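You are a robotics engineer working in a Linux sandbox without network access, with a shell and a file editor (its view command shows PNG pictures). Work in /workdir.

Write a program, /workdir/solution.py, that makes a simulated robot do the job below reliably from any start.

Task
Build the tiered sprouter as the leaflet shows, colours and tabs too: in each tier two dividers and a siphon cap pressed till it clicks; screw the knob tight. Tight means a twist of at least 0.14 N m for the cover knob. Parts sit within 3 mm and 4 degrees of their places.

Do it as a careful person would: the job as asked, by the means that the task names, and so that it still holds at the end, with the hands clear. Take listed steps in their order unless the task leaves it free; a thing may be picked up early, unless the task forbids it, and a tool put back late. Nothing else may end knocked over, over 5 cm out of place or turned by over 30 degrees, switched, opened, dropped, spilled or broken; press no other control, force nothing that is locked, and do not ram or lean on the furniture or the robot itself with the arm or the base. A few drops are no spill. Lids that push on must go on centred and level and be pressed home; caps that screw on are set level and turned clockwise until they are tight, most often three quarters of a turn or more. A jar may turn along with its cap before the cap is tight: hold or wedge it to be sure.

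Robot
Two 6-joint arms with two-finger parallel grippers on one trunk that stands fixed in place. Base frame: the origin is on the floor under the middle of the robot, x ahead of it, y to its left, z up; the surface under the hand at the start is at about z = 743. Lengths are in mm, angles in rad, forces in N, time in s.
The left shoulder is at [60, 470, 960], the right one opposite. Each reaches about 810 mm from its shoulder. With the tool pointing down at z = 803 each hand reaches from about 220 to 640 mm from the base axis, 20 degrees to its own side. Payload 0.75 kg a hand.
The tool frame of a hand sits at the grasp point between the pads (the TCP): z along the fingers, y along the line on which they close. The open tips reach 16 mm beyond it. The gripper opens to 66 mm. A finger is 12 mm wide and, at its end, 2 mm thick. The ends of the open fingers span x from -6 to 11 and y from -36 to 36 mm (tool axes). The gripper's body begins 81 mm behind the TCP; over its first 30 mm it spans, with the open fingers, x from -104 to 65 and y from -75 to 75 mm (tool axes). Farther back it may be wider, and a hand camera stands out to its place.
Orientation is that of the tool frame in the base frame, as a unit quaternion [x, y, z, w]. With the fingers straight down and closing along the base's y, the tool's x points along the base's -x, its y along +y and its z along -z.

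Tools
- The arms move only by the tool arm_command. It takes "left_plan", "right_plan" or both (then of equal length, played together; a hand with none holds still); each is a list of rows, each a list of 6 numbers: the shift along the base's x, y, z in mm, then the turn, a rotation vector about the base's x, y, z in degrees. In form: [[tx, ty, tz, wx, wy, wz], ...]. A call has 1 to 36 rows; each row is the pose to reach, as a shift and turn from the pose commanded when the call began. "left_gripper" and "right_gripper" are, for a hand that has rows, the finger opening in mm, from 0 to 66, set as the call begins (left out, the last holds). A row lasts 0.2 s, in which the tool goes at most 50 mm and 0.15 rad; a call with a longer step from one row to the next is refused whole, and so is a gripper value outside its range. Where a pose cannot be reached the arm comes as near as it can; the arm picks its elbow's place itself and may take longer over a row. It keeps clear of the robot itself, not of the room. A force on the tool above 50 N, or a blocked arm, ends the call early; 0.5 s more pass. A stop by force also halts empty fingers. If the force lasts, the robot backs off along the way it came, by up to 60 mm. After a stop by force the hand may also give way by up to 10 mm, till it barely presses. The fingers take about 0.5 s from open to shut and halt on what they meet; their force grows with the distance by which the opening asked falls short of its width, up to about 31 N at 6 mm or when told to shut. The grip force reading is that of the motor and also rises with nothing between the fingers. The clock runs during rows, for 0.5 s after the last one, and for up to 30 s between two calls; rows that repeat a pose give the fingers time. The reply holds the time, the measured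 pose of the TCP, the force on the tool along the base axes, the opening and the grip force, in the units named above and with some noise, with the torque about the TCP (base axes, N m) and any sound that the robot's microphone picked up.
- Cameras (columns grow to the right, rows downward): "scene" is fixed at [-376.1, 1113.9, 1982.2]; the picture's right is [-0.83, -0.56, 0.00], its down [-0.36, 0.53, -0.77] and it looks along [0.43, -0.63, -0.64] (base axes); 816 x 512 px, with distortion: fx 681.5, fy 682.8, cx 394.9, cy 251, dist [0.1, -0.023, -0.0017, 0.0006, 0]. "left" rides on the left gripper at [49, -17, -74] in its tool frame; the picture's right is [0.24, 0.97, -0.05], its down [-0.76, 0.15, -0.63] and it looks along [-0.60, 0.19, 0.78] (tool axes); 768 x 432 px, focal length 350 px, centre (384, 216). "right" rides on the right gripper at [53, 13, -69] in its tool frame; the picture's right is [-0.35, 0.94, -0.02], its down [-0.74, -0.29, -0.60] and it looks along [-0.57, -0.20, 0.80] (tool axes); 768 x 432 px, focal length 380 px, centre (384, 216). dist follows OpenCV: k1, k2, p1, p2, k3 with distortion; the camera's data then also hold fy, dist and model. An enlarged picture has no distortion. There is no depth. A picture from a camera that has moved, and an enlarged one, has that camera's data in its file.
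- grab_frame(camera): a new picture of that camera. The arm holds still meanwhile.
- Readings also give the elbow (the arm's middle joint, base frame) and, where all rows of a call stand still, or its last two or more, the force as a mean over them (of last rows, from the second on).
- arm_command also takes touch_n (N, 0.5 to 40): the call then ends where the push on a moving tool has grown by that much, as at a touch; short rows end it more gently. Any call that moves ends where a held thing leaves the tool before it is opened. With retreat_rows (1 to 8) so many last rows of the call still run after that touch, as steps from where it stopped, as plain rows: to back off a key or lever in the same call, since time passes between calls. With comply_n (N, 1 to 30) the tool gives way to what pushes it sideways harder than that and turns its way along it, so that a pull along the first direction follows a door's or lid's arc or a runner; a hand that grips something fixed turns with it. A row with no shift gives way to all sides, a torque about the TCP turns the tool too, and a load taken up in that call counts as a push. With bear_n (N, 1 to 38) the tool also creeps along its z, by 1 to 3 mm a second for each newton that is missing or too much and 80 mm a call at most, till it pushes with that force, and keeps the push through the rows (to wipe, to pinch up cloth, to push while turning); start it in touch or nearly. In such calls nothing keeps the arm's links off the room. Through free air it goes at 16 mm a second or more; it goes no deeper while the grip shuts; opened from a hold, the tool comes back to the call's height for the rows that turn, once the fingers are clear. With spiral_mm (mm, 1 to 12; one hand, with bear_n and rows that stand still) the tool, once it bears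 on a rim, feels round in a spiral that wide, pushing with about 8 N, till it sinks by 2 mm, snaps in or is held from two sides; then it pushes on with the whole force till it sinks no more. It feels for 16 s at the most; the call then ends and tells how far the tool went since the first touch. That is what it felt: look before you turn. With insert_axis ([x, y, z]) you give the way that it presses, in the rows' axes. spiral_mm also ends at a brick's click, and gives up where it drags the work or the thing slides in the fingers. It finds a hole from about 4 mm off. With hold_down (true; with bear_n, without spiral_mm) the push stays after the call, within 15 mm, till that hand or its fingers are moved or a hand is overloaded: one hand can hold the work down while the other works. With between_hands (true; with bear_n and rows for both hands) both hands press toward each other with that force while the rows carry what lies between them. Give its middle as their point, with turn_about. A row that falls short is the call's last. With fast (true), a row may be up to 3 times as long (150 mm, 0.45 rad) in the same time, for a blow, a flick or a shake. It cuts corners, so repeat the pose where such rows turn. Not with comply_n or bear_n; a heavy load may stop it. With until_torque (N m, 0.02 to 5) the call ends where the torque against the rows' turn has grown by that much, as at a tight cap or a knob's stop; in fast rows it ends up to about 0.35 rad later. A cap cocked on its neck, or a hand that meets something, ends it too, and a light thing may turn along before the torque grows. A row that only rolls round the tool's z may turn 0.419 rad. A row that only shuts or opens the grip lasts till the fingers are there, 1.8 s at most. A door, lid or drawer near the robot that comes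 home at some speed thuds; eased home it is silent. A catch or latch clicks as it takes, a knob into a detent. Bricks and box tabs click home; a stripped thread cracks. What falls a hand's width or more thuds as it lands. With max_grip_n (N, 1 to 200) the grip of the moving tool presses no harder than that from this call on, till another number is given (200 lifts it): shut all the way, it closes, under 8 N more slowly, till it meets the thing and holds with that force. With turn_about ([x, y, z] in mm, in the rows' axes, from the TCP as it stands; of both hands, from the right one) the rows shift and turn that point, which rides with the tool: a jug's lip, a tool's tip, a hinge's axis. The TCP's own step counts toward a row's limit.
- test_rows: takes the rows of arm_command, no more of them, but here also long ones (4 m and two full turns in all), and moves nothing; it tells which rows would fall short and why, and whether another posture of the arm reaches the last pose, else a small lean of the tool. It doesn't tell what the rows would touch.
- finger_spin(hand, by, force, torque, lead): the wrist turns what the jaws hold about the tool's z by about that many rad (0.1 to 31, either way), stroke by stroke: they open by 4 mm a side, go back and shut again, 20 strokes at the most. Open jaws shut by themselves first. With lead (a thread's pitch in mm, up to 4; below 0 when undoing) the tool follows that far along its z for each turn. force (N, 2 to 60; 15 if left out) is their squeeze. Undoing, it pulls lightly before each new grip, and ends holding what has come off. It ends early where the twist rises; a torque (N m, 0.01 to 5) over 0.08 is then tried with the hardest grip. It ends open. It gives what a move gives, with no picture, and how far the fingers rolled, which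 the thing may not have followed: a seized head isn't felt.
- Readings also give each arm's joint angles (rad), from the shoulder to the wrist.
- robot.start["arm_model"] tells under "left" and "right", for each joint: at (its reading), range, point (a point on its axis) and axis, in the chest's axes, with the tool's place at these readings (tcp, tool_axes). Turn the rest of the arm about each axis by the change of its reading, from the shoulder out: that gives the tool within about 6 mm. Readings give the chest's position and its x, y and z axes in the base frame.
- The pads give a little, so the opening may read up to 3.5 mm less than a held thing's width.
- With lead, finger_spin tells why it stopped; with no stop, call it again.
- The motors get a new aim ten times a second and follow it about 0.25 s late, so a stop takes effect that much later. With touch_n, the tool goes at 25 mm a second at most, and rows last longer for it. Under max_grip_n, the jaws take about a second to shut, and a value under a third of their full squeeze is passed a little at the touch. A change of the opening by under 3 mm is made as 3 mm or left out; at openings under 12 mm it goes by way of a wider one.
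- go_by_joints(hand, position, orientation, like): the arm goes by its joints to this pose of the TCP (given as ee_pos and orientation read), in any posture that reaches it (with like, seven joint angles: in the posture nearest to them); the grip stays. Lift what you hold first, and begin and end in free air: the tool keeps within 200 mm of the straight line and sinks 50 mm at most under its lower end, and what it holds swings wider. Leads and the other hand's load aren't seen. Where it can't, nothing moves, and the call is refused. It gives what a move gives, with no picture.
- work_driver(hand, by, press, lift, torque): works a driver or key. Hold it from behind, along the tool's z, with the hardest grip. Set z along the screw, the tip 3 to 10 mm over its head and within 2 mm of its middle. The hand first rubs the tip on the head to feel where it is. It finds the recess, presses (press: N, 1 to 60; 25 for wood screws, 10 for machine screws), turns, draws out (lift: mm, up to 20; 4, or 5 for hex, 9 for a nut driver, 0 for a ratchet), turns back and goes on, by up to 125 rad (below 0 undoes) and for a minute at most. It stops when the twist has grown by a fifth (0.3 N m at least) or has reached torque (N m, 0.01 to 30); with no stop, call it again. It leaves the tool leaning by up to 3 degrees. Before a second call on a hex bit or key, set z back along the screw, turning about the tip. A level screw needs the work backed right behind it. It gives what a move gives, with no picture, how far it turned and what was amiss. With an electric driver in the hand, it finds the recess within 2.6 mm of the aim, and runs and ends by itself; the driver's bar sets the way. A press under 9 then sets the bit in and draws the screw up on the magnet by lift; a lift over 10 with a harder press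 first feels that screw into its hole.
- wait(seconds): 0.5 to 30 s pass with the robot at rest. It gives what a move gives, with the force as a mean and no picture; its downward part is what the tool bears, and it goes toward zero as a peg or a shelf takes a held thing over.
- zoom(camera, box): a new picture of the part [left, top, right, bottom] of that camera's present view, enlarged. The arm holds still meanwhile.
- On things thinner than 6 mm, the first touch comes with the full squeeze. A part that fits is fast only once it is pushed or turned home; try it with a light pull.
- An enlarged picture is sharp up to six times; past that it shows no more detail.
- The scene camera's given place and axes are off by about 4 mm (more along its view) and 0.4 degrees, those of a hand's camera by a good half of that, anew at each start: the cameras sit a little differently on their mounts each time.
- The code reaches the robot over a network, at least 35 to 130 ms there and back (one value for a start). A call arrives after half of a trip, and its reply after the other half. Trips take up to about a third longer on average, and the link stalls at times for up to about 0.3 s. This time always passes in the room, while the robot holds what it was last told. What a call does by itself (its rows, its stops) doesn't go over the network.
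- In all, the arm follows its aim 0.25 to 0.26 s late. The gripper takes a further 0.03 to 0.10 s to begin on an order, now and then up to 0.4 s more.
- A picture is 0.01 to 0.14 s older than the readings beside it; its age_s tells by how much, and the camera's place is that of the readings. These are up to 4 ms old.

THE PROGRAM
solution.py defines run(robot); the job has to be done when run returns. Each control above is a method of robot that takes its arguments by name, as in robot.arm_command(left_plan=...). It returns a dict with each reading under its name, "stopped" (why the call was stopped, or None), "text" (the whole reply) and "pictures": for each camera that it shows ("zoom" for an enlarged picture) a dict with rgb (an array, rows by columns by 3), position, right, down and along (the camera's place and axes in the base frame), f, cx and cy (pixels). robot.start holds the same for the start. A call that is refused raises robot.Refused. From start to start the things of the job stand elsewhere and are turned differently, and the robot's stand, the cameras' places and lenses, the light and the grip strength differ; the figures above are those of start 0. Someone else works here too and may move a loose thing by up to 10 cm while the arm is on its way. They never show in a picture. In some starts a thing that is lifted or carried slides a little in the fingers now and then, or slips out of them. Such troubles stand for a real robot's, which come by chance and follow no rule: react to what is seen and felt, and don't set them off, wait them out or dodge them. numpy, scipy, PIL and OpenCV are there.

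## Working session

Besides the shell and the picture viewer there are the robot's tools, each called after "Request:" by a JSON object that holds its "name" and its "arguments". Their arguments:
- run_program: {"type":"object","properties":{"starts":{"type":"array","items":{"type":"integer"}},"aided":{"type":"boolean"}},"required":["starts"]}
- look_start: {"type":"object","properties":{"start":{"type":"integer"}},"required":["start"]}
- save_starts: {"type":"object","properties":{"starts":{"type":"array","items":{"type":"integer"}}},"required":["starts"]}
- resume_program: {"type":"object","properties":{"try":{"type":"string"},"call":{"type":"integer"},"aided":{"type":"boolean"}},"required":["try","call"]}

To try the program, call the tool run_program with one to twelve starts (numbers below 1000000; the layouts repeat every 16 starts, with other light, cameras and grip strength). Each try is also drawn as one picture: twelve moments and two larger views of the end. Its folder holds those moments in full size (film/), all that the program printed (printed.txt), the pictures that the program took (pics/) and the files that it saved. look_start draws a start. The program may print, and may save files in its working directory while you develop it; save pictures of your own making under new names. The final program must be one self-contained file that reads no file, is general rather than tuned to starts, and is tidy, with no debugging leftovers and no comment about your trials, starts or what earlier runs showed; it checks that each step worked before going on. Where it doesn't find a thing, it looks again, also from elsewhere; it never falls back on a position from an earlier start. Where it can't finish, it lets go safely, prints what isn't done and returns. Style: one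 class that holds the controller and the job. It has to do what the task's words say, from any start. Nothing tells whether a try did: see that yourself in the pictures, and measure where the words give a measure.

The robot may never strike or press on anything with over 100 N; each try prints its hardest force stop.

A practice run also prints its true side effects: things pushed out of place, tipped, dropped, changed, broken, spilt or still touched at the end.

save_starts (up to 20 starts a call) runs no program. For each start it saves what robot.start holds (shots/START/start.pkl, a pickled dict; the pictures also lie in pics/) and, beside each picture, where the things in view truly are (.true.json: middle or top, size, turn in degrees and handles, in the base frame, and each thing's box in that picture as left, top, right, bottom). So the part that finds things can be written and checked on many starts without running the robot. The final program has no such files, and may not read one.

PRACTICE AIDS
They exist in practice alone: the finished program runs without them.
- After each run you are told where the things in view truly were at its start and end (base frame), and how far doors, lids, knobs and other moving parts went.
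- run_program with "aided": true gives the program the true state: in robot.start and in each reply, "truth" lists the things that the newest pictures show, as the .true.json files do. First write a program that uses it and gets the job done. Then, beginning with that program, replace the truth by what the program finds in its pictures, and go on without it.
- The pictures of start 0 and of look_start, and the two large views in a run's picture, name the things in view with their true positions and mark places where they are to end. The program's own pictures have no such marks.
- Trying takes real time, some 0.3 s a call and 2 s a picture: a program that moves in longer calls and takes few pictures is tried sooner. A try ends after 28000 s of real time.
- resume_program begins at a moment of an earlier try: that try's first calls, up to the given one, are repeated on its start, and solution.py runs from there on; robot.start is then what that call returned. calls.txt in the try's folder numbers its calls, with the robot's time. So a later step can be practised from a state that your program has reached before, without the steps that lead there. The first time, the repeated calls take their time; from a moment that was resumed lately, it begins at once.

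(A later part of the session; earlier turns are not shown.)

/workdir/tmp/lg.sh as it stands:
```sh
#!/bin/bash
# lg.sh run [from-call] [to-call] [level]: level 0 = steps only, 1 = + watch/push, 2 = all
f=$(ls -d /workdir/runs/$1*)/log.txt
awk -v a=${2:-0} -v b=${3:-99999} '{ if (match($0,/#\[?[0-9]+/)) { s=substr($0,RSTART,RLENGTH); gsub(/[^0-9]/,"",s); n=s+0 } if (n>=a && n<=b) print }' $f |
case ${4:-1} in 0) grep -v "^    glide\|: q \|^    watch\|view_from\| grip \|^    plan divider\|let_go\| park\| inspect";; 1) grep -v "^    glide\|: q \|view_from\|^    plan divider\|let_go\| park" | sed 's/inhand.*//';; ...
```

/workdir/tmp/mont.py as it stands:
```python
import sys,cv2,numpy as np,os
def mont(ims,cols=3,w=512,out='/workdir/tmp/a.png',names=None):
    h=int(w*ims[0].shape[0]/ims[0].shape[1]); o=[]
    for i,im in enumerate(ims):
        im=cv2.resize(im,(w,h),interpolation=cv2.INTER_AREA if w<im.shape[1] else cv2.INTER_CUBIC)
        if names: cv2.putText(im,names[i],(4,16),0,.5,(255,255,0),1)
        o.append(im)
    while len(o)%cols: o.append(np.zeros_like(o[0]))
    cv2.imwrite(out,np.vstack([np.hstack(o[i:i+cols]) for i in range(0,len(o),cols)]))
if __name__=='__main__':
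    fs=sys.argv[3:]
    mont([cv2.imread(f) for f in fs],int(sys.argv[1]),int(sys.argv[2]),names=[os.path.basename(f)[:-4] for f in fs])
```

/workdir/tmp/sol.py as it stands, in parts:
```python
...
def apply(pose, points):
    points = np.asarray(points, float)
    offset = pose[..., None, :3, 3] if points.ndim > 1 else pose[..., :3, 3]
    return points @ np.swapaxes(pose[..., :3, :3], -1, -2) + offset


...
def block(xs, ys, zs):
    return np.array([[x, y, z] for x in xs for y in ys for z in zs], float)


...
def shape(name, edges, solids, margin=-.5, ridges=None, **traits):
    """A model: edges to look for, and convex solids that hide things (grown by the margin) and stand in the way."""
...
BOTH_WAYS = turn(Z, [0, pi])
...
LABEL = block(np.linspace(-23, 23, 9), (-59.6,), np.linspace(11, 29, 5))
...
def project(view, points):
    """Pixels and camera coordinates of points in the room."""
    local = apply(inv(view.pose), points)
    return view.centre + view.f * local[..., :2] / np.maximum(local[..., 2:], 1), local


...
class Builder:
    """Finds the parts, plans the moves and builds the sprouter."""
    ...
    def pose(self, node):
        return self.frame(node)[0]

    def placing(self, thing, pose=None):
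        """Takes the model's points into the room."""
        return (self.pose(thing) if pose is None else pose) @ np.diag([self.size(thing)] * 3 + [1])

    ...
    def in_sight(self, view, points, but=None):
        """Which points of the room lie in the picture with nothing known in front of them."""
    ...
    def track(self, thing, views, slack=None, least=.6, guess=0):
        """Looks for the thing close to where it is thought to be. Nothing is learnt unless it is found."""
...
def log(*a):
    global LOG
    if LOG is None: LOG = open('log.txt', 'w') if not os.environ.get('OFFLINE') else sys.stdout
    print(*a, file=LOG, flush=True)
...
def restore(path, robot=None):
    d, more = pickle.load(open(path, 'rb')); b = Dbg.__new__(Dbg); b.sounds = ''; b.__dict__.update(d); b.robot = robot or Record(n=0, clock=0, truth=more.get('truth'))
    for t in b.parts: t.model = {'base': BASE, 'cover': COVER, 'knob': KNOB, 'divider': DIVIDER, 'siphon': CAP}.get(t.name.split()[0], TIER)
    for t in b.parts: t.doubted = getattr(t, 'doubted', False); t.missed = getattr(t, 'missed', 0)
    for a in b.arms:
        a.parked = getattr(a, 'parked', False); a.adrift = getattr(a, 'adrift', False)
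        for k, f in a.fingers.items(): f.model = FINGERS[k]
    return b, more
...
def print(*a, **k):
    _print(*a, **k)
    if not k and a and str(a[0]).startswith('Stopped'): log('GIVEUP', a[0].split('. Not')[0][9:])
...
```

```bash
cd /workdir; sed -n 195,378p dev/p1.py; cat tmp/ta.py
```

```text
def lathe(*profile, x=0., count=40):
    return np.vstack([circle(radius, z, x, count) for radius, z in profile])


def slab(half_x, half_y, radius, low, high, bevel, x=0.):
    """Corner points of a block with round corners and bevelled edges."""
    steps = [(bevel * (1 - np.cos(a)), bevel * (1 - np.sin(a))) for a in radians([0, 30, 60, 90])]
    return np.vstack([rounded(half_x - inset, half_y - inset, max(radius - inset, .01), z, x)
                      for inset, rise in steps for z in (low + rise, high - rise)])


def block(xs, ys, zs):
    return np.array([[x, y, z] for x in xs for y in ys for z in zs], float)


def tray(half_x, half_y, wall, low, floor, high):
    """Floor and four walls as blocks."""
    xs, ys = (3.5 - half_x, half_x - 3.5), (3.5 - half_y, half_y - 3.5)
    return ([block((1.8 - half_x, half_x - 1.8), (1.8 - half_y, half_y - 1.8), (low, floor))]
            + [block(xs, (side * half_y, side * (half_y - wall)), (low, high)) for side in (-1, 1)]
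            + [block((side * half_x, side * (half_x - wall)), ys, (low, high)) for side in (-1, 1)])


def outline(points, tone=None, sure=True):
    """The silhouette of a convex body. Edges that are not sure may be missing in a good picture."""
    return Record(points=points, closed=True, convex=True, tone=tone, sure=sure)


def border(points, tone=None, sure=True, closed=True):
    """A line on a surface, with the tone (the part's own if left out) on its left-hand side."""
    return Record(points=np.array(points, float), closed=closed, convex=False, tone=tone, sure=sure)


def shape(name, edges, solids, margin=-.5, ridges=None, **traits):
    """A model: edges to look for, and convex solids that hide things (grown by the margin) and stand in the way."""
    faces = [np.unique(ConvexHull(points).equations.round(5), axis=0) for points in solids]
    corners = np.vstack(solids)
    return Record(name=name, edges=edges, solids=solids, margin=margin, ridges=ridges, planes=np.vstack(faces), corners=corners,
                  starts=np.cumsum([0] + [len(planes) for planes in faces[:-1]]), height=corners[:, Z].max(),
                  radius=norm(corners - (0, 0, corners[:, Z].max() / 2), axis=1).max(), **traits)


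def pinches(places, tilts):
    """Poses of the fingertips with their lowest point at the places, closing along their y and tilted about it."""
    tilts = radians(tilts)
    return product(places, shift(z=5 * abs(np.sin(tilts))) @ turn(Y, tilts), DOWN)


def finger(side):
    line = np.array([[15.5, 17.1, -19], [8.2, 2.2, 16.2], [8.7, 0, 16], [-1.5, 0, 16], [-13.8, 3.3, -19]]) * (1, side, 1)
    body = np.vstack([finger_section(depth, side) for depth in (0, 56, 75)])
    return shape(f'finger {side}', [border(line[::side], closed=False)], [body], margin=1.5)


def gripper_body(camera):
    spheres = [sphere for sphere in hand_spheres(0, camera) if sphere[3]]
    return shape('gripper', [], [sphere[:3] + block(*[(-sphere[3], sphere[3])] * 3) for sphere in spheres])


BOTH_WAYS = turn(Z, [0, pi])
UPRIGHT = np.eye(4)
TILTS = (-32, -24, -16, -8, 0, 8, 16, 24, 32)
STEM_X, SLOT_X = 50.1, 24.
LABEL = block(np.linspace(-23, 23, 9), (-59.6,), np.linspace(11, 29, 5))
TAB = block(np.linspace(80, 90, 4), np.linspace(-16, 16, 8), (35.5,))

BASE = shape(
    'base',
    [border(rounded(77.6, 57.6, 5.6, 41.6)), border(rounded(72.9, 52.9, 3, 41.6)[::-1], sure=False),
     outline(np.vstack([slab(77.3, 57.3, 6, 0, 20, 6), slab(78, 58, 6, 20, 42, 1.5)]), sure=False)],
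    tray(78, 58, 5, 4, 5, 42) + [block((-72, 72), (-52, 52), (0, 4))], ridges=tray(78, 58, 5, 42, 42, 42)[1:],
    stances=[UPRIGHT], twins=BOTH_WAYS, cell=2.5, yaws=around(90)[:45], gates=(), across=5.5, gape=26.,
    grips=pinches(product(BOTH_WAYS, [shift(0, 55.3, 19), shift(75.3, 0, 19) @ turn(Z, pi / 2)], BOTH_WAYS), TILTS))
TIER = shape(
    'tier',
    [outline(slab(75, 55, 6, 7.2, 40, 1)), outline(slab(71.3, 51.3, 4, 0, 7.4, 1)),
     outline(slab(9.8, 19.8, 1.5, 31, 35, 1.5, 83), sure=False), border(circle(2, 22, STEM_X)[::-1], sure=False),
     border(rounded(74.8, 54.8, 5.8, 39.6), 'light', False), border(rounded(72.7, 52.7, 3.7, 39.6)[::-1], 'light', False)],
    tray(75, 55, 2.4, 6, 8, 40) + [block((-71, 71), (-51, 51), (0, 8)), block((74, 93), (-20, 20), (31, 35))],
    stances=[UPRIGHT], twins=UPRIGHT[None], cell=3., yaws=around(72), gates=(6,), stirs=(3, 5), across=2.4,
    gape=22.,
    grips=pinches(product([shift(0, 53.8, 19), shift(0, -53.8, 19), shift(-73.8, 0, 19) @ turn(Z, pi / 2)], BOTH_WAYS),
                  TILTS))
COVER = shape(
    'cover',
    [outline(slab(75, 55, 6, 6, 10, .3)), border(rounded(74.9, 54.9, 6, 10), 'light'),
     border(rounded(75, 55, 6, 6), 'crease', False), outline(slab(71.3, 51.3, 4, 0, 7, .5), sure=False)]
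    + [border(rounded(1, 30, .01, 10, x)[::-1], sure=False) for x in (-56, -48, -40, 40, 48, 56)],
    [np.vstack([rounded(75, 55, 6, z) for z in (6, 10)]), block((-70, 70), (-50, 50), (0, 8)),
     lathe((11, 9), (11, 21), count=12), lathe((3.2, 20), (3.2, 31), count=8)],
    ridges=tray(75, 55, 5, 10, 10, 10)[1:],
    stances=[UPRIGHT], twins=BOTH_WAYS, cell=2.5, yaws=around(90)[:45], gates=(6,), stirs=(3, 5), across=22.,
    gape=42., grips=pinches(turn(Z, around(16)) @ shift(z=11.5), TILTS[1:-1]))
DIVIDER = shape(
    'divider',
    [border(rounded(2, 51.3, .01, 24)), outline(block((-2, 2), (-51.3, 51.3), (0, 24)), sure=False)],
    [block((-2, 2), (-51.3, 51.3), (0, 24))], ridges=[block((-2, 2), (-51.3, 51.3), (24,))],
    stances=[UPRIGHT], twins=BOTH_WAYS, cell=1.4, yaws=around(180)[:90], gates=(32, 18), stirs=(3, 4.5), across=4.,
    gape=17., grips=pinches(product(shift(0, (-16, 0, 16), 14), turn(Z, [-pi / 2, pi / 2])), TILTS))
CAP = shape(
    'cap',
    [outline(lathe((8, 0), (8, 17), (5, 20)), 'redder'), border(circle(4.3, 0), 'light'),
     border(circle(5, 20), 'crease'), border(circle(8, 17), 'crease')],
    [lathe((8, 0), (8, 17), (5, 20), count=12)],
    stances=[UPRIGHT, shift(-10, 0, 8) @ turn(Y, pi / 2), shift(z=20) @ DOWN], twins=None, cell=.8, yaws=around(24),
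    gates=(12,), stirs=(3, 5, 7), across=16., gape=30., grips=pinches(turn(Z, around(16)) @ shift(z=10), TILTS))
KNOB = shape(
    'knob',
    [outline(lathe((15, 4.7), (15, 15.8), (14.6, 17.4), (13.4, 18.6), (11.8, 19)))],
    [lathe((15, 4.7), (15, 17), (13, 19), count=12), lathe((9, 0), (9, 5), count=8)],
    stances=[UPRIGHT, shift(-10, 0, 15) @ turn(Y, pi / 2), shift(z=19) @ DOWN], twins=None, cell=1., yaws=around(24),
    gates=(10,), stirs=(), across=30., gape=48.,
    grips=pinches(turn(Z, around(16)) @ shift(z=6), TILTS) @ shift(TIP[X]))
FINGERS = {side: finger(side) for side in (-1, 1)}


def depth_in(model, points):
    """How far points in the model's frame lie outside its solids (a lower bound; below zero inside)."""
    heights = points @ model.planes[:, :3].T + model.planes[:, 3]
    return np.maximum.reduceat(heights, model.starts, axis=-1).min(-1)


def hidden_by(model, points, eye):
    """Which points the model's solids hide from the eye (or from an eye each); all in the model's frame."""
    normals, offsets = model.planes[:, :3], model.planes[:, 3] - model.margin
    near, far = points @ normals.T + offsets, eye @ normals.T + offsets
    crossing = near / (near - far + 1e-12)
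    enters = np.maximum.reduceat(np.where(near > 0, np.where(far > 0, 2, crossing), 0), model.starts, axis=1)
    leaves = np.minimum.reduceat(np.where((near <= 0) & (far > 0), crossing, 1), model.starts, axis=1)
    return (enters < leaves).any(1)


# ---------------------------------------------------------------- pictures

HUES = {'green': (105, 22, .3), 'yellow': (46, 12, .52), 'orange': (22, 11, .52), 'red': (-3, 15, .5),
        'dark green': (115, 50, .14), 'greenish': (108, 63, .14)}


def tone_measures(rgb, tone):
    """For each pixel: how surely it has the tone (0 to 1), and a value that drops where the tone ends."""
    hue, saturation, value = np.moveaxis(cv2.cvtColor(np.ascontiguousarray(rgb, 'f4'), cv2.COLOR_RGB2HSV), -1, 0)
    if tone == 'white':
        return ramp(saturation, .42, .26) * ramp(value, 25, 50), .6 * np.log(value + 20) - saturation
    if tone in ('light', 'crease'):
        return np.ones_like(value), np.log(value + 10)
    if tone == 'redder':
        redness = np.log((rgb[..., 0] + 4) / (rgb[..., 1] + 4))
        return ramp(redness, .25, .5), .7 * redness
    if tone in ('black', 'dark'):
        return ramp(value / (1 if tone == 'black' else 2), 75, 50), -np.log(value + 10)
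    middle, width, least = HUES[tone]
    off = abs((hue - middle + 180) % 360 - 180)
    return (ramp(off, width + 3, width - 3) * ramp(saturation, least - .08, least + .08) * ramp(value, 12, 30),
            saturation * value / (value + 10) * ramp(off, width + 14, width - 6))


def colour_gains(pictures):
    """Gains for red, green and blue that make the nearly grey parts of the pictures grey."""
    colours = np.vstack([np.asarray(rgb, 'f4')[::6, ::6].reshape(-1, 3) for rgb in pictures])
    colours, gains = colours[(colours.min(1) > 50) & (colours.max(1) < 240)], np.ones(3, 'f4')
    for _ in range(3):
        greys = colours[(colours * gains).min(1) > .8 * (colours * gains).max(1)]
        if len(greys) > 200:
            gains = np.median(greys.mean(1, keepdims=True) / greys, 0)
    return gains


def project(view, points):
    """Pixels and camera coordinates of points in the room."""
    local = apply(inv(view.pose), points)
    return view.centre + view.f * local[..., :2] / np.maximum(local[..., 2:], 1), local


def in_picture(view, pixels, margin=3):
    return ((pixels > margin) & (pixels < np.array(view.size) - 1 - margin)).all(-1)


def toned(view, points, tone):
    """How surely the view shows the tone at each of the points in the room."""
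    pixels = project(view, points)[0]
    return tone_measures(cv2.remap(view.rgb, pixels[None].astype('f4'), None, cv2.INTER_LINEAR), tone)[0][0]

# thread attempts: ta.py run from to
import re,sys
L=open(f'/workdir/runs/{sys.argv[1]}/log.txt').read().split('\n'); a,b=map(int,sys.argv[2:4]); blocks=[]; cur=None
for l in L:
    m=re.match(r'#(\d+) t=\d+ cpu=\d+ (\w+) (.*)',l)
    if m:
        cur=None
        if m.group(2)=='line_up' and a<=int(m.group(1))<=b: cur=[l]; blocks.append(cur)
    elif cur: cur.append(l)
import numpy as np
v=lambda s: np.array(s.split(),float)
for B in blocks:
    n=B[0].split()[0]; aside=re.search(r'\[(.*)\]',B[0]).group(1)[:-5]
    errs=[v(re.search(r'err \[(.*?)\]',l).group(1)) for l in B if ' err ' in l]; qs=[re.search(r'q (\S+)',l).group(1) for l in B if ' err ' in l]
    G=[re.match(r'    glide x\d off \[(.*?)\] \[(.*?)\] F \[(.*?)\]',l) for l in B if 'glide' in l]
    W=[re.search(r'off \[(.*?)\] \[(.*?)\]',l) for l in B if 'watch' in l]
    f=lambda s:' '.join(s.split())
    print(n,f'({aside})','rel',(errs[0]-errs[1]).round(1) if len(errs)>1 else '','q',*qs[:2],'n',len(G)-2,'| pre',f(G[-2].group(1)),'| end',f(G[-1].group(1)),'/',f(G[-1].group(2)),'Fz',G[-1].group(3).split()[-1],'| W',*( [f(W[1].group(1)),'/',f(W[1].group(2))] if len(W)>1 else []))
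```

```bash
cd /workdir/tmp; cat > lab.py <<'E'
import os,glob; os.environ['OFFLINE']='1'
from sol import *
WALL=block((-46,-40,-34,34,40,46),(-58,),np.linspace(11,29,5))
rows=[]
for d in sorted(glob.glob('../runs/041_*')):
    for f in sorted(glob.glob(d+'/ov/00[2-9]?.jpg')):
        n=f[-8:-4]; b,m=restore(f'{d}/snap/{n}.pkl')
        if not b.base.known or b.base.parent is not b.table: continue
        arm=b.left if m['arm']=='left' else b.right
        rgb=(255*(cv2.imread(f)[...,::-1]/255.)**1.25).astype('f4')
        v=Record(arm=arm,rgb=rgb,f=m['f'],centre=m['centre'],size=rgb.shape[1::-1],n=0); v.pose=b.pose(arm.camera)
        b.hush=[]
        if not Builder.track(b,b.base,[v],least=.72): continue
        T=[t for t in m['truth'] if t['name']=='sprouter base'][0]
        for twin in BOTH_WAYS:
            P=b.placing(b.base)@twin; yaw=np.degrees(np.arctan2(P[1,0],P[0,0])); real=abs((yaw-T['yaw']+180)%360-180)<90
            pts=apply(P,LABEL); w=apply(P,WALL); seen=b.in_sight(v,pts); sw=b.in_sight(v,w)
            clear=np.linalg.eigvalsh(np.cov(project(v,pts)[0].T)).min()
            if seen.mean()>.7 and sw.mean()>.4 and clear>3:
                c=[np.log(np.median(cv2.remap(v.rgb,project(v,p)[0][None].astype('f4'),None,cv2.INTER_LINEAR)[0],0)+3) for p in (pts[seen],w[sw])]
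                rows.append((real,d[-2:],n,round(clear),*(c[0]-c[1]).round(2),round(float(np.exp(c[1][0])))))
for r in sorted(rows): print(*r)
E
python3 lab.py | awk '{printf "%s | ", $0; if (NR%4==0) print ""}'
```

```text
False 32 0021 11 -0.17 -0.14 -0.14 83 | False 32 0034 15 -0.07 -0.06 -0.05 93 | False 32 0067 18 0.21 0.31 0.41 38 | False 32 0081 309 -0.08 -0.07 -0.09 63 | 
False 34 0078 56 -0.18 -0.14 -0.2 55 | False 34 0095 258 -0.04 -0.04 -0.05 76 | False 35 0021 9 -0.25 -0.2 -0.19 124 | False 35 0034 7 -0.16 -0.16 -0.17 168 | 
False 35 0052 19 -0.06 -0.06 -0.05 151 | False 35 0074 58 -0.15 -0.16 -0.17 118 | False 35 0093 104 -0.07 -0.09 -0.08 149 | False 36 0040 9 -0.3 -0.36 -0.41 64 | 
False 36 0056 103 0.0 0.03 0.04 69 | False 36 0079 43 -0.27 -0.33 -0.38 61 | False 37 0030 32 -0.01 -0.04 -0.05 103 | False 37 0042 21 -0.04 -0.06 -0.07 91 | 
False 37 0074 3 0.19 0.25 0.32 55 | False 37 0076 46 -0.09 -0.13 -0.15 53 | False 39 0034 4 -0.21 -0.22 -0.24 149 | False 39 0066 65 -0.13 -0.12 -0.18 83 | 
False 39 0073 60 -0.15 -0.16 -0.16 75 | False 39 0084 58 -0.09 -0.09 -0.1 91 | False 41 0034 6 -0.18 -0.2 -0.21 125 | False 41 0066 40 -0.08 -0.08 -0.08 90 | 
False 42 0028 12 -0.08 -0.05 -0.02 120 | False 42 0048 23 -0.09 -0.04 -0.02 105 | False 45 0073 66 -0.13 -0.1 -0.11 97 | False 45 0086 33 -0.11 -0.1 -0.09 125 | 
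False 46 0021 6 -0.05 -0.06 -0.05 82 | False 46 0079 31 -0.09 -0.1 -0.09 67 | False 47 0072 69 -0.28 -0.23 -0.24 124 | True 32 0062 37 -0.92 -0.47 -0.68 73 | 
True 34 0081 63 -1.0 -0.57 -0.87 85 | True 35 0028 7 -0.47 -0.29 -0.38 117 | True 35 0081 51 -0.8 -0.48 -0.6 45 | True 36 0082 46 -1.05 -0.62 -0.86 94 | 
True 36 0096 26 -0.71 -0.43 -0.57 116 | True 37 0069 42 -0.99 -0.57 -0.89 105 | True 37 0088 46 -0.78 -0.45 -0.67 115 | True 38 0027 17 -0.65 -0.43 -0.61 75 | 
True 38 0040 13 -0.69 -0.46 -0.6 78 | True 38 0052 142 -1.06 -0.63 -0.87 75 | True 38 0054 20 -0.41 -0.3 -0.35 95 | True 38 0056 47 -0.61 -0.42 -0.55 73 | 
True 38 0058 46 -0.63 -0.43 -0.53 76 | True 38 0060 135 -1.03 -0.6 -0.88 71 | True 38 0062 19 -0.4 -0.3 -0.36 93 | True 38 0064 47 -0.63 -0.46 -0.57 71 | 
True 38 0066 46 -0.62 -0.44 -0.56 75 | True 38 0068 137 -1.03 -0.61 -0.86 76 | True 38 0070 19 -0.41 -0.3 -0.34 99 | True 38 0072 46 -0.63 -0.43 -0.57 75 | 
True 38 0074 46 -0.67 -0.44 -0.58 71 | True 38 0076 136 -1.02 -0.6 -0.84 75 | True 38 0078 19 -0.4 -0.3 -0.33 97 | True 38 0080 47 -0.64 -0.44 -0.56 74 | 
True 38 0082 46 -0.62 -0.44 -0.58 67 | True 38 0084 138 -1.06 -0.62 -0.87 75 | True 38 0086 19 -0.39 -0.28 -0.33 98 | True 38 0088 46 -0.59 -0.45 -0.55 70 | 
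True 38 0090 46 -0.62 -0.44 -0.56 64 | True 41 0032 30 -0.83 -0.51 -0.72 84 | True 41 0084 214 -0.95 -0.58 -0.84 62 | True 42 0021 18 -0.79 -0.6 -0.76 91 | 
True 42 0034 10 -0.62 -0.45 -0.54 118 | True 42 0044 100 -1.0 -0.56 -0.88 104 | True 42 0046 19 -0.51 -0.38 -0.5 120 | True 42 0069 19 -0.34 -0.2 -0.26 92 | 
True 42 0076 99 -0.76 -0.54 -0.79 74 | True 45 0036 6 -0.28 -0.19 -0.2 76 | True 45 0070 52 -0.57 -0.39 -0.51 55 | True 46 0052 122 -1.05 -0.62 -0.87 62 | 
True 46 0054 4 -0.32 -0.25 -0.28 52 | True 46 0056 21 -0.48 -0.33 -0.41 72 | True 46 0084 16 -0.04 0.1 0.16 41 | True 46 0086 19 -0.52 -0.33 -0.41 63 | 
True 46 0095 176 -1.09 -0.6 -0.94 68 | True 47 0038 32 -1.0 -0.66 -0.94 107 | True 47 0044 4 -0.52 -0.33 -0.44 89 | True 47 0069 78 -1.04 -0.75 -0.93 67 | 
True 47 0085 121 -1.1 -0.64 -0.89 102 | 
```

```bash
cd /workdir; W=190 tmp/lg.sh 041_start37 285 375 2 | grep -v "view_from" | head -110
```

```text
  #[285] l siphon cap 3: q 0.90 sc 0.93 sh 0.68 su 0 at [457. 399. 759.] err [ 3.6 -7.  -0.7] tilt 0.0/0
    plan siphon cap 3: left cost 2.7 tilts 0 0 w 16.5 goal [318.  55. 788.] lean 0 yaw -1 cpu 0.3
#286 t=468 pick .
  #[288] l siphon cap 3: q 0.81 sc 0.84 sh 1.00 su 0 at [456. 399. 759.] err [ 3.3 -6.9 -0.6] tilt 0.0/0
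    glide x1 off [ 0.2 -0.7 -0.7] [ 0.1  0.2 -0.1] F [1.  0.2 2.8] w 30.0
  #[290] l siphon cap 3: q 0.86 sc 0.90 sh 1.00 su 0 at [456. 399. 759.] err [ 3.4 -6.9 -0.6] tilt 0.0/0
    glide x1 off [ 0.2  0.3 -0.5] [ 0.5  0.6 -0.1] F [-1.8  1.2  1.1] w 30.0
    #292 grip (0,) w 15.5 N 32.7 F [ 1.4 -0.3  4.2]
    glide x1 off [-0.5  1.   1.8] [-0.1 -0.3  0.1] F [ 5.9 -0.5 -2.3] w 15.5
#293 t=479 seat .
  #[294] r green tier: q 0.98 sc 0.93 sh 0.58 su 0 at [358.  44. 799.] err [-1.5 -6.3 -0.5] yaw -0.9 tilt 0.1/0
  #[296, 297] rl siphon cap 3: q 0.89 sc 0.91 sh 0.71 su 1 at [318.  54. 835.] err [-1.1 -6.  -0.6] tilt 0.5/1
  #[296, 297] rl green tier: q 0.83 sc 0.83 sh 0.48 su 5 at [358.  44. 799.] err [-1.9 -6.1 -0.4] yaw -0.9 tilt 0.1/0
    watch True off [-0.9  1.7 37.1] [0.  0.1 0.1] inhand [-0.4  0.  -1.5 -0.  -0.3 -0. ]
#297 t=483 thread . 12 1
#297 t=483 line_up . 18 [0.0, 0.0, 0.0] False
    glide x1 off [-0.3 -0.7 -0.5] [-0.  -0.1  0.1] F [ 0.2 -0.6  2.9] w 15.5
  #[299, 300] rl siphon cap 3: q 0.73 sc 0.77 sh 0.71 su 0 at [317.  55. 817.] err [-1.8 -6.2 -0.3] tilt 0.4/1
  #[299, 300] rl green tier: q 0.77 sc 0.79 sh 0.44 su 3 at [358.  44. 799.] err [-1.9 -6.1 -0.4] yaw -1.0 tilt 0.1/0
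    watch True off [-0.1  0.9 18.4] [ 0.2 -0.   0.2] inhand [-0.3 -0.  -1.5  0.2 -0.2 -0. ]
    glide x1 off [-0.6  0.3 -1.8] [-0.1 -0.   0.1] F [-0.4  0.7  1.5] w 15.5
    #303 stir 3: moved [-0.7  0.4 -5.3] h 11.2 -> 6.0 off [-0.9  0.3] F [-1.6 -1.1 -0.2]
  #[304, 305] rl siphon cap 3: q 0.52 sc 0.53 sh 0.71 su 0 at [317.  56. 805.] err [-1.7 -6.7 -0.2] tilt 0.6/1
  searched  #[304, 305] rl siphon cap 3: q 0.52 sc 0.53 sh 0.71 su 0 at [317.  56. 805.] err [-1.9 -6.7  0. ] tilt 0.9/1
  #[304, 305] rl green tier: q 0.76 sc 0.77 sh 0.40 su 2 at [358.  44. 799.] err [-1.3 -6.6 -0.4] yaw -0.3 tilt 0.1/0
    watch True off [-0.1 -0.3  6.3] [-0.9 -0.5  0.5] inhand [ 0.1  0.1 -0.3 -0.3  0.  -0. ]
    #305 past 12 True: h 6.0 top 6.1 -> 6.3 off [-0.9  0.3] -> [-0.2  0.3]
    glide x1 off [ 1.  -1.2  3.2] [-0.1 -0.5  0. ] F [ 1.6 -2.2 11.4] w 15.5
    #307 bear 16: moved [-0.1  0.1 -0.4] z 814.1 F [ 0.8  0.2 13.1] w 15.5 tilt 0 
    #308 bear 23: moved [-1.  -0.2 -2.9] z 811.2 F [ 3.   1.2 16.4] w 15.5 tilt 1 
    #309 bear 30: moved [-1.7 -0.5 -6.4] z 804.8 F [ 7.4 -1.5 23.7] w 15.4 tilt 1 
#309 t=499 let_go . green tier [317.0, 56.0, 788.0] [0.5, 0.5, 0.5, 0.01, 0.01, 0.0]
    #311 grip ((30.453140221730422),) w 30.2 N 0.1 F [ 0.5 -0.4  0.4]
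    glide x1 off [-0.5  1.3  1.1] [0.2 0.1 0. ] F [-0.5  1.  -4.3] w 30.2
#312 t=504 approach .
  #[314] r green tier: q 0.95 sc 0.90 sh 0.50 su 0 at [358.  45. 799.] err [-1.4 -7.  -0.4] yaw -0.5 tilt 0.1/0
  #[315, 316] rl siphon cap 3: q 0.59 sc 0.64 sh 1.00 su 5 at [317.  58. 799.] err [-1.  -5.4 -1.5] tilt 0.2/0
    watch False off [-0.  0.  0.] [-0. -0.  0.] inhand [0. 0. 0. 0. 0. 0.]
#316 t=506 lose siphon cap 3
  #316 seat FAILED
#316 t=506 search ['siphon cap 3'] .
  #[318] l green tier: q 0.93 sc 0.88 sh 0.54 su 1 at [358.  45. 799.] err [-1.3 -7.  -0.4] yaw -0.5 tilt 0.1/0
  #[320] r yellow tier: q 0.84 sc 0.73 sh 0.98 su 2 at [405. 238. 770.] err [-0.5 -6.3 -0.9] yaw 0.1 tilt 0.1/0
  #[320] r orange tier: q 0.93 sc 0.74 sh 0.71 su 1 at [ 382. -210.  770.] err [-4.2 -5.8 -0.3] yaw -0.4 tilt 0.1/0
  #[320] r cover: q 0.96 sc 0.53 sh 1.00 su 2 at [548. 244. 766.] err [-0.4 -7.2 -0.4] yaw -0.3 tilt 0.0/0
  #[320] r green tier: q 0.87 sc 0.75 sh 0.59 su 3 at [357.  46. 799.] err [-2.5 -6.4 -0.4] yaw -0.4 tilt 0.2/0
#320 t=512 park right
  #[323] l orange tier: q 0.92 sc 0.71 sh 0.80 su 0 at [ 382. -210.  770.] err [-4.3 -5.8 -0.4] yaw -0.4 tilt 0.1/0
  #[323] l green tier: q 0.92 sc 0.80 sh 0.52 su 1 at [357.  45. 799.] err [-2.4 -6.6 -0.2] yaw -0.4 tilt 0.2/0
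  #[325] l green tier: q 0.91 sc 0.85 sh 0.56 su 2 at [357.  45. 799.] err [-2.4 -6.6 -0.3] yaw -0.4 tilt 0.2/0
  #[325] l cover: q 0.82 sc 0.91 sh 0.57 su 2 at [547. 244. 766.] err [-0.6 -7.5 -0.3] yaw -0.4 tilt 0.1/0
  #[327] l yellow tier: q 0.96 sc 0.85 sh 1.00 su 1 at [405. 237. 770.] err [-0.6 -6.6 -0.9] yaw 0.1 tilt 0.1/0
  #[327] l cover: q 0.92 sc 0.96 sh 0.80 su 0 at [547. 244. 766.] err [-0.6 -7.4 -0.3] yaw -0.4 tilt 0.1/0
  #[329] l yellow tier: q 0.86 sc 0.84 sh 0.53 su 1 at [405. 237. 770.] err [-0.5 -6.5 -0.9] yaw 0.0 tilt 0.1/0
  #[329] l cover: q 0.83 sc 0.88 sh 0.68 su 1 at [548. 244. 766.] err [-0.5 -7.5 -0.2] yaw -0.4 tilt 0.1/0
  #[333] l cover: q 0.98 sc 0.99 sh 0.94 su 1 at [548. 244. 766.] err [-0.3 -7.5 -0.2] yaw -0.4 tilt 0.1/0
  #[335] l cover: q 0.94 sc 0.91 sh 0.89 su 1 at [548. 244. 766.] err [-0.2 -7.5 -0.2] yaw -0.4 tilt 0.1/0
  #[335] l yellow tier: q 0.99 sc 0.68 sh 0.58 su 1 at [406. 238. 770.] err [-0.3 -6.5 -0.9] yaw 0.0 tilt 0.1/0
  #[337] r orange tier: q 0.97 sc 0.73 sh 1.00 su 1 at [ 382. -210.  770.] err [-4.3 -5.9 -0.1] yaw -0.5 tilt 0.1/0
  #[337] r cover: q 0.96 sc 0.43 sh 0.67 su 0 at [548. 244. 766.] err [-0.2 -7.5 -0.2] yaw -0.4 tilt 0.1/0
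  #[339] r orange tier: q 0.95 sc 0.64 sh 0.86 su 1 at [ 382. -210.  770.] err [-4.3 -5.8 -0.2] yaw -0.4 tilt 0.1/0
  #[339] r green tier: q 0.96 sc 0.75 sh 0.56 su 3 at [357.  45. 799.] err [-2.3 -6.6  0. ] yaw -0.4 tilt 0.2/0
  #[341] l yellow tier: q 0.95 sc 0.66 sh 0.97 su 1 at [406. 238. 770.] err [-0.3 -6.5 -0.9] yaw -0.0 tilt 0.1/0
  #[345] r orange tier: q 0.88 sc 0.60 sh 0.56 su 1 at [ 382. -210.  770.] err [-4.3 -5.7 -0.3] yaw -0.4 tilt 0.1/0
  #[349] l cover: q 0.96 sc 0.98 sh 0.59 su 1 at [548. 244. 766.] err [-0.1 -7.4 -0.2] yaw -0.5 tilt 0.1/0
  #[355] l cover: q 0.87 sc 0.84 sh 0.57 su 1 at [548. 243. 766.] err [ 0.1 -7.6 -0.3] yaw -0.5 tilt 0.1/0
  #361 search FAILED
#361 t=575 restage ['siphon cap 1', 'siphon cap 2']
    plan siphon cap 1: left cost 5.4 tilts 38 45 w 16.4 goal [472. 420. 750.] lean 8 yaw 120 cpu 0.1
    plan siphon cap 2: left cost 10.7 tilts 8 8 w 16.4 goal [472. 424. 758.] lean 90 yaw -60 cpu 0.1
#361 t=575 pick .
  #[363] l siphon cap 1: q 0.79 sc 0.84 sh 1.00 su 0 at [658. 393. 750.] err [ 1.9 -9.7 -0.1] tilt 90.1/90
    glide x3 off [ 0.5 -0.1  0.2] [-0.2  0.2 -0.1] F [-1.  -0.2  0.8] w 30.0
  #[367] l siphon cap 1: q 0.79 sc 0.85 sh 1.00 su 0 at [658. 393. 750.] err [ 2.1 -9.6 -0.3] tilt 90.1/90
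    glide x1 off [-0.2 -0.7 -0.7] [-0.4 -0.1 -0.4] F [-1.4  0.6  3.1] w 30.0
    #369 grip (0,) w 15.5 N 33.2 F [-0.3 -0.6  2.1]
    glide x1 off [-1.1  0.5 -2.7] [0.2 0.8 0.1] F [ 4.1 -1.  -4.7] w 15.5
#370 t=589 set_down . [472.0, 420.0, 749.0]
  #[372] l siphon cap 1: q 0.94 sc 0.95 sh 0.72 su 0 at [476. 419. 781.] err [ 2.8 -7.7  0. ] tilt 7.5/8
    glide x1 off [-0.1  0.7 -1.8] [-0.1  0.2  0.2] F [-1.   0.1  2. ] w 15.5
    glide x1 off [0.1 0.4 1.8] [-0.3 -0.3 -0.1] F [-3.2 -0.7  6.6] w 15.5
#374 t=598 let_go . frame 7 [472.0, 420.0, 749.0] [3.0, 3.0, 1.5, 0.0, 0.0, 0.05]
```

```bash
cd /workdir; W=190 tmp/lg.sh 041_start45 228 250 2 | grep -v "view_from\|glide" | head -40; python3 tmp/mont.py 3 620 runs/041_start37/ov/0{304,315,316}.jpg $(ls runs/041_start45/ov/02{3[6-9],4[0-9]}.jpg 2>/dev/null | head -6)
```

```text
  #[228, 229] rl siphon cap 2: q 0.86 sc 0.88 sh 0.51 su 1 at [371. -21. 825.] err [-5.8  1.8  0.9] tilt 1.5/1
  #[228, 229] rl green tier: q 0.96 sc 0.86 sh 0.49 su 1 at [337. -10. 793.] err [-5.7  1.1  1.2] yaw 0.1 tilt 0.2/0
    watch True off [-3.3 -2.5 31.5] [-1.2  0.4 -0.3] inhand [ 0.7 -0.1  0.6  0.6  0.4 -0. ]
#229 t=368 thread . 12 1
#229 t=368 line_up . 18 [0.0, 0.0, 0.0] False
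  #[231, 232] rl siphon cap 2: q 0.74 sc 0.82 sh 0.51 su 1 at [375. -20. 809.] err [-5.9  1.9  0.2] tilt 0.7/1
  #[231, 232] rl green tier: q 0.95 sc 0.83 sh 0.44 su 1 at [337. -10. 793.] err [-5.7  1.   1.2] yaw 0.1 tilt 0.2/0
    watch True off [ 0.3 -0.1 15.9] [-0.4 -0.3  0. ] inhand [ 0.7 -0.1  0.8  0.8  0.4 -0. ]
    #239 stir 3: moved [-0.2  1.  -5.5] h 9.5 -> 3.7 off [-1.1  1.2] F [-8.7  0.2 -0.4]
  #[240, 241] rl siphon cap 2: q 0.42 sc 0.55 sh 0.51 su 0 at [376. -19. 796.] err [-5.3  1.4  0.3] tilt 0.3/1
  searched  #[240, 241] rl siphon cap 2: q 0.42 sc 0.55 sh 0.51 su 1 at [376. -19. 796.] err [-5.3  1.4  0.3] tilt 0.9/1
    watch False off [0.  1.6 3.5] [0.6 0.7 0.1] inhand [ 0.7 -0.1  0.8  0.8  0.4 -0. ]
    #241 past 12 True: h 3.7 top 3.8 -> 3.8 off [-1.1  1.2] -> [-1.1  1.2]
    #243 bear 16: moved [ 0.4 -0.  -2. ] z 810.9 F [ 9.8  1.  21.3] w 14.1 tilt 8 
    #244 bear 23: moved [ 0.4  0.1 -1.5] z 809.4 F [ 4.8 -0.2 21. ] w 14.1 tilt 8 
    #245 bear 30: moved [-0.8 -0.  -6.7] z 802.7 F [ 3.2 -0.7 20.3] w 14.1 tilt 8 
#245 t=388 let_go . green tier [375.0, -20.0, 784.0] [0.5, 0.5, 0.5, 0.01, 0.01, 0.0]
    #247 grip ((29.20266080320811),) w 29.1 N 0.1 F [ 1.  -1.8  1.5]
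#248 t=392 approach .
```

View /workdir/tmp/a.png

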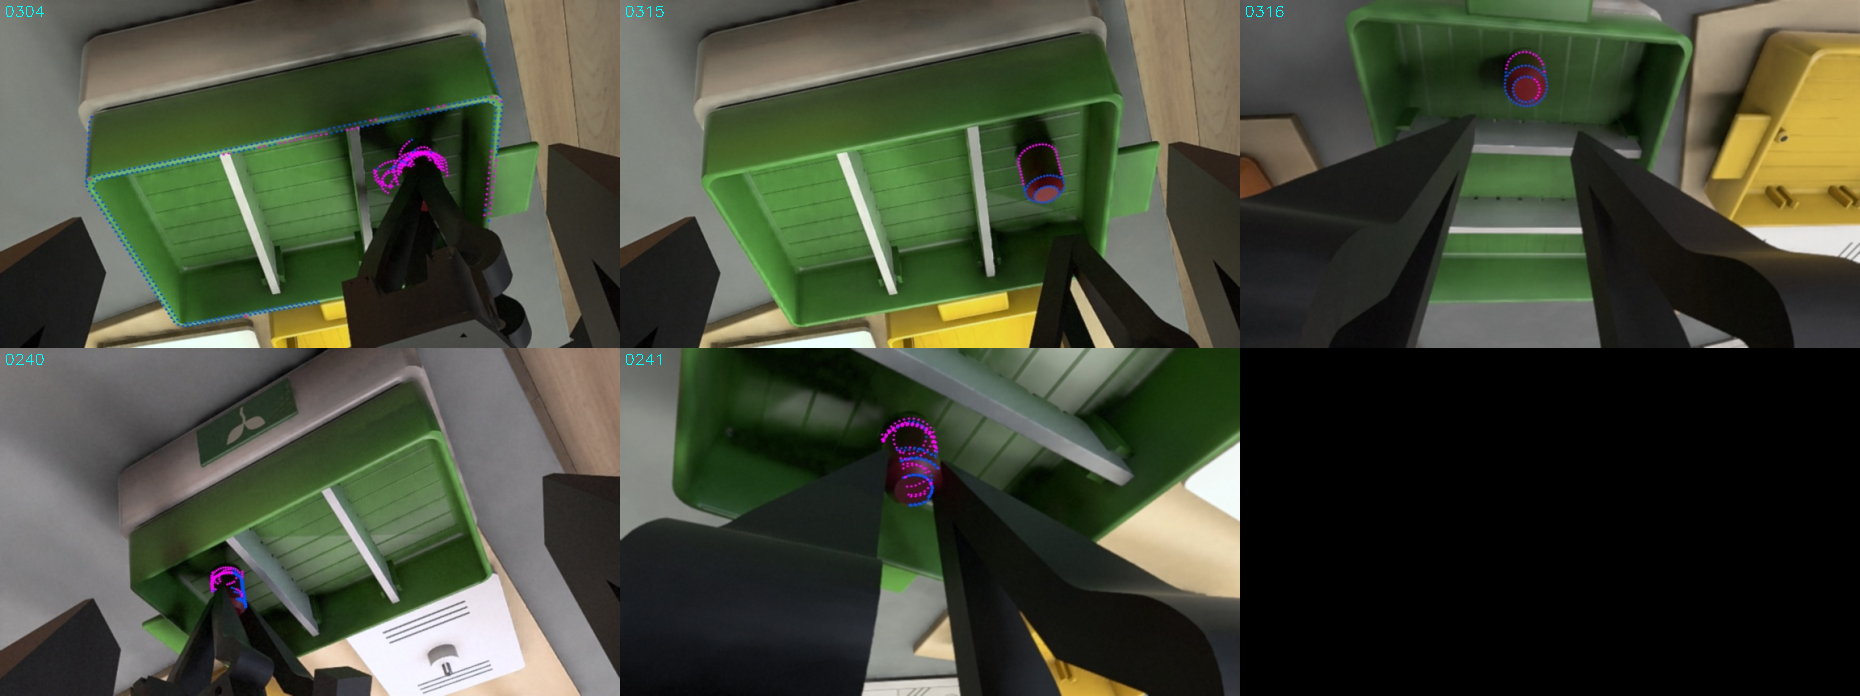

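```bash
cd /workdir; W=200 tmp/lg.sh 041_start41 358 372 2 | grep -v "view_from" | head -30; echo; W=200 tmp/lg.sh 041_start35 245 272 1 | grep -v "view_from" | head -40
```

```text
#358 t=553 add ['siphon cap 1', 'siphon cap 2', 'siphon cap 3'] yellow tier [50.0, 0.0, 10.0]
#358 t=553 restage ['siphon cap 2', 'siphon cap 3']
    plan siphon cap 2: left cost 8.7 tilts 30 50 w 16.4 goal [436. 408. 749.] lean 8 yaw -90 cpu 0.2
    plan siphon cap 3: left cost 10.2 tilts 8 0 w 20.6 goal [460. 416. 757.] lean 90 yaw 120 cpu 0.1
#358 t=553 pick .
  #[360] l siphon cap 2: q 0.89 sc 0.92 sh 1.00 su 0 at [289. 349. 757.] err [-4.2  5.2  1. ] tilt 87.9/87
    glide x3 off [ 1.8 -0.4  3.1] [-0.  -0.5  0.5] F [-1.3  0.6 17.6] w 29.6
  #[364] l siphon cap 2: q 0.99 sc 0.99 sh 1.00 su 0 at [289. 349. 757.] err [-4.2  5.2  1.1] tilt 88.0/87
  #365 arm_command: stopped in row 6 (left hand): the force on the tool passed its limit at 53 N (the readings are from after the stop); the commanded pose is now the measured one stops so far: 1, the
    !! lag [ -1. -73.  -1.  16.  39. -29.] [-1.3  1.8 -0.1]
    glide x1 off [ 8.7 -2.9 23.1] [-0.8 -3.4  1.1] F [-1.3  1.8 -0.1] w 30.0
  #366 arm_command: None stops so far: 1, the hardest at 53 N
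    #366 grip (0,) w 0.0 N 25.4 F [ 0.  -2.4  0.3]
  #367 arm_command: None stops so far: 1, the hardest at 53 N
    #367 grip ((30.44444086496297),) w 30.0 N 0.1 F [-0.6  1.1  0.3]
  #368 arm_command: None stops so far: 1, the hardest at 53 N
    glide x1 off [ 2.3 -1.6  1.8] [-0.4 -0.8  0.2] F [-0.5 -1.1 -4.8] w 30.0
#368 t=569 lose siphon cap 2
  #368 pick FAILED
#368 t=569 search ['siphon cap 2'] .
  #369 arm_command: None stops so far: 1, the hardest at 53 N
  #370 go_by_joints: None stops so far: 1, the hardest at 53 N
  #[371] l orange tier: q 0.91 sc 0.74 sh 1.00 su 37 at [339. 245. 769.] err [-12.1  10.1   0.1] yaw 0.5 tilt 0.1/0
  #[371] l orange tier: q 0.91 sc 0.74 sh 1.00 su 36 at [339. 245. 769.] err [-12.1  10.1   0.1] yaw 0.5 tilt 0.1/0
  #[371] l siphon cap 2: q 0.58 sc 0.63 sh 1.00 su 9 at [287. 352. 764.] err [-5.5  7.5  8. ] tilt 7.9/87
  #[371] l siphon cap 2: q 0.95 sc 0.96 sh 1.00 su 0 at [289. 348. 755.] err [-3.7  3.7 -1.4] tilt 89.5/87
  #[371] l siphon cap 2: q 0.63 sc 0.66 sh 1.00 su 9 at [288. 352. 763.] err [-5.4  8.4  6.7] tilt 171.7/87
#371 t=572 inspect siphon cap 2
  #372 arm_command: None stops so far: 1, the hardest at 53 N

    watch True off [ 0.1 -0.1  8.1] [-0.5  0.6 -0.1] 
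    #248 past 12 True: h 7.9 top 8.1 -> 7.9 off [-0.7  0.1] -> [0.1 0. ]
    #250 bear 16: moved [-0.8 -0.5 -6.3] z 809.4 F [ 6.2  0.4 15.8] w 15.4 tilt 8 
    #252 grip ((30.661931882622923),) w 30.5 N 0.1 F [-0.2  0.4 -0.5]
#253 t=421 approach .
    watch True off [ 0.  -0.2  0.8] [-0.2  0.1 -0. ] 
#258 t=434 press . 15
    #264 grip ((13.537775594499582),) w 13.5 N 0.2 F [-3.2  4.   1.2]
    #266 bear 12: moved [-0.7  0.3 -1.1] z 820.7 F [-5.2  0.8 14.6] w 14.3 tilt 0 
    #267 bear 15: moved [-0.8 -0.1  0.1] z 820.8 F [-3.8 -0.8 15.3] w 14.3 tilt 0 
  #268 arm_command: stopped in row 2 (left hand): the held thing left the tool; the commanded pose is now the measured one heard: snap | stopped in row 2 (left hand): the held thing left the tool; the
    #268 grip ((9.892989857518925),) w 9.2 N 0.0 F [-1.7  3.2  1.8]
    #269 grip ((14.579142947922627),) w 14.0 N 0.0 F [-3.1  4.6 -0.3]
    #271 grip ((30.661931882622923),) w 31.1 N 0.1 F [-3.6  5.2 -0.3]
    !! lag [ -0. -16. -33.  -0.  10.   3.] [ 5.8 -7.  -1. ]
#272 t=454 add ['yellow tier'] green tier [0.0, 0.0, 34.0]
    plan yellow tier: left cost 2.0 tilts 0 0 w 2.5 goal [369.  20. 811.] lean 0 yaw 179 cpu 0.0
```

```bash
cd /workdir; for s in 36 37 39; do grep -n -B14 "seat FAILED" runs/041_start$s/log.txt | head -15 | cut -c1-190; echo; done
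```

```text
570-    glide x1 off [-0.4  0.1 -0.2] [-0.2 -0.7  0.1] F [-1.  -0.7 -1.6] w 3.0
571-    #369 stir 3: moved [-1.2  0.6 -3. ] h 15.4 -> 12.4 off [-0.5  0.6] F [-6. -0.  1.]
572-  #[370, 371] lr divider 4: q 0.83 sc 0.86 sh 0.74 su 0 at [362. -27. 847.] err [-0.2  0.7  0.4] yaw 0.2 tilt 0.9/1
573-  #[370, 371] lr yellow tier: q 0.86 sc 0.83 sh 0.35 su 1 at [347. -23. 835.] err [-0.2  1.7  0.7] yaw 0.2 tilt 0.2/0
574-    watch True off [-0.1 -0.5 12.8] [-0.9 -0.5 -0.1] inhand [-0.3 -0.1 -1.9  0.3  0.4  0.2]
575-    #371 past 18 True: h 12.4 top 13.1 -> 13.0 off [-0.5  0.6] -> [-0.5 -0.1]
576-    glide x1 off [0.1 1.4 1.3] [-0.4 -0.6 -0.1] F [2.  1.9 6. ] w 3.0
577-#372 t=569 cpu=57 let_go . yellow tier [362.0, -26.0, 822.0] [1.0, 1.0, 1.5, 0.02, 0.02, 0.01]
578-    #374 grip (np.float64(17.172278514681274),) w 17.0 N 0.1 F [2.1 3.4 1. ]
579-    glide x1 off [ 1.  -0.  -1.4] [ 0.1 -0.2 -0. ] F [ 1.3  1.3 -4.6] w 17.0
580-    #376 grip (66.0,) w 65.8 N 0.1 F [ 3.   4.6 -1.6]
581-  #[377, 378] lr divider 4: q 0.76 sc 0.94 sh 0.50 su 8 at [364. -24. 834.] err [ 0.7  3.4 -0.5] yaw 0.3 tilt 1.2/0
582-  #[377, 378] lr yellow tier: q 0.94 sc 0.89 sh 0.41 su 4 at [347. -22. 835.] err [-0.9  1.5  0.7] yaw 0.2 tilt 0.2/0
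583-    watch True off [ 0.6  4.1 -0.4] [ 0.  -1.7  0.1] inhand [ 0.5  2.8 -0.1  0.2 -1.   0.2]
584:  #378 seat FAILED

353-    glide x1 off [0.6 0.8 3.6] [-0.1 -0.8 -0.1] F [-5.  -9.7 -1.2] w 2.9
354-    #205 stir 3: moved [ 0.2 -0.5 -5.5] h 15.7 -> 10.3 off [-0.1 -0.7] F [-10.4  -1.   -1.1]
355-  #[206, 207] lr divider 5: q 0.93 sc 0.91 sh 0.72 su 0 at [343.  46. 808.] err [-1.  -6.3 -1.6] yaw -0.5 tilt 1.2/1
356-  #[206, 207] lr green tier: q 0.80 sc 0.82 sh 0.35 su 2 at [358.  42. 798.] err [-1.9 -5.6 -1.3] yaw -0.4 tilt 0.1/0
357-    watch True off [-0.3  1.1 10.6] [ 0.8  0.7 -0.1] inhand [ 0.8 -0.3 -1.1  0.4 -0.2  0.3]
358-    #207 past 18 True: h 10.3 top 11.0 -> 11.0 off [-0.1 -0.7] -> [-1.  -0.5]
359-    glide x1 off [0.6 1.1 1.3] [-0.  -1.  -0.1] F [4.1 7.7 3. ] w 2.9
360-#208 t=358 cpu=53 let_go . green tier [344.0, 48.0, 785.0] [1.0, 1.0, 1.5, 0.02, 0.02, 0.01]
361-    #210 grip (np.float64(17.11250602310242),) w 16.9 N 0.1 F [ 0.   0.  -0.5]
362-    glide x1 off [ 0.2  0.3 -0.1] [-0.4  0.2 -0.2] F [ 2.1  3.5 -2.5] w 16.9
363-    #212 grip (66.0,) w 65.9 N 0.0 F [ 7.1 13.8  0.2]
364-  #[213, 214] lr divider 5: q 0.72 sc 0.95 sh 0.51 su 7 at [346.  49. 796.] err [ 0.6 -4.7 -2.6] yaw -0.2 tilt 1.6/0
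365-  #[213, 214] lr green tier: q 0.91 sc 0.84 sh 0.42 su 6 at [359.  44. 798.] err [-1.4 -6.2 -1.3] yaw -0.6 tilt 0.1/0
366-    watch True off [-1.5 -3.8 -0.6] [-0.1  1.8  0.2] inhand [-0.7 -2.5 -0.5  0.1  0.9  0.3]
367:  #214 seat FAILED

897-    glide x1 off [-0.4 -0.3 -1.4] [ 0.4 -0.  -0.2] F [ 1.7 -3.9  1.1] w 21.4
898-    glide x1 off [-0.3 -0.4 -0.5] [ 0.4 -0.1 -0.2] F [ 1.7 -0.9  0.4] w 21.4
899-  #[649, 650] rl cover: q 0.97 sc 0.98 sh 0.85 su 1 at [384. -47. 898.] err [-0.1 -6.8 -0.4] yaw -0.2 tilt 0.2/0
900-  #[649, 650] rl orange tier: q 0.24 sc 0.71 sh 0.11 su 8 at [385. -36. 867.] err [ 0.8 -4.5 -0.9] yaw -1.3 tilt 0.1/0
901-    watch True off [-2.3  0.8  1. ] [ 0.  -0.1  0.1] inhand [-1.1 -0.1 -1.   0.6 -1.4 -0.1]
902-    #650 past 6 True: h 0.8 top 2.2 -> 1.2 off [-0.4 -0.2] -> [ 1.6 -1.9]
903-    glide x1 off [-1.  -1.6  2.3] [-0.2 -0.4  0.2] F [  7.5 -13.4   4. ] w 21.4
904-#651 t=951 cpu=63 let_go . orange tier [384.0, -46.0, 882.0] [1.0, 1.0, 1.5, 0.02, 0.02, 0.01]
905-    #653 grip (np.float64(42.12690901652688),) w 42.5 N 0.1 F [-1.4  4.2 -1.7]
906-    glide x1 off [-1.5  0.  -7.8] [ 0.4  0.5 -0.2] F [-1.1  3.  -4. ] w 42.5
907-    #655 grip (66.0,) w 66.0 N 0.1 F [-4.3  5.9 -3.7]
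908-  #[656, 657] rl cover: q 0.98 sc 0.99 sh 0.89 su 6 at [383. -48. 897.] err [-0.1 -6.4 -0.7] yaw -0.9 tilt 0.1/0
909-  #[656, 657] rl orange tier: q 0.51 sc 0.39 sh 0.10 su 9 at [384. -38. 867.] err [ 1.4 -6.  -0.8] yaw -0.8 tilt 0.1/0
910-    watch True off [-3.6  1.6  0.5] [-0.   0.   0.4] inhand [-1.9  0.8 -0.3  0.4 -0.1  0.2]
911:  #657 seat FAILED
```

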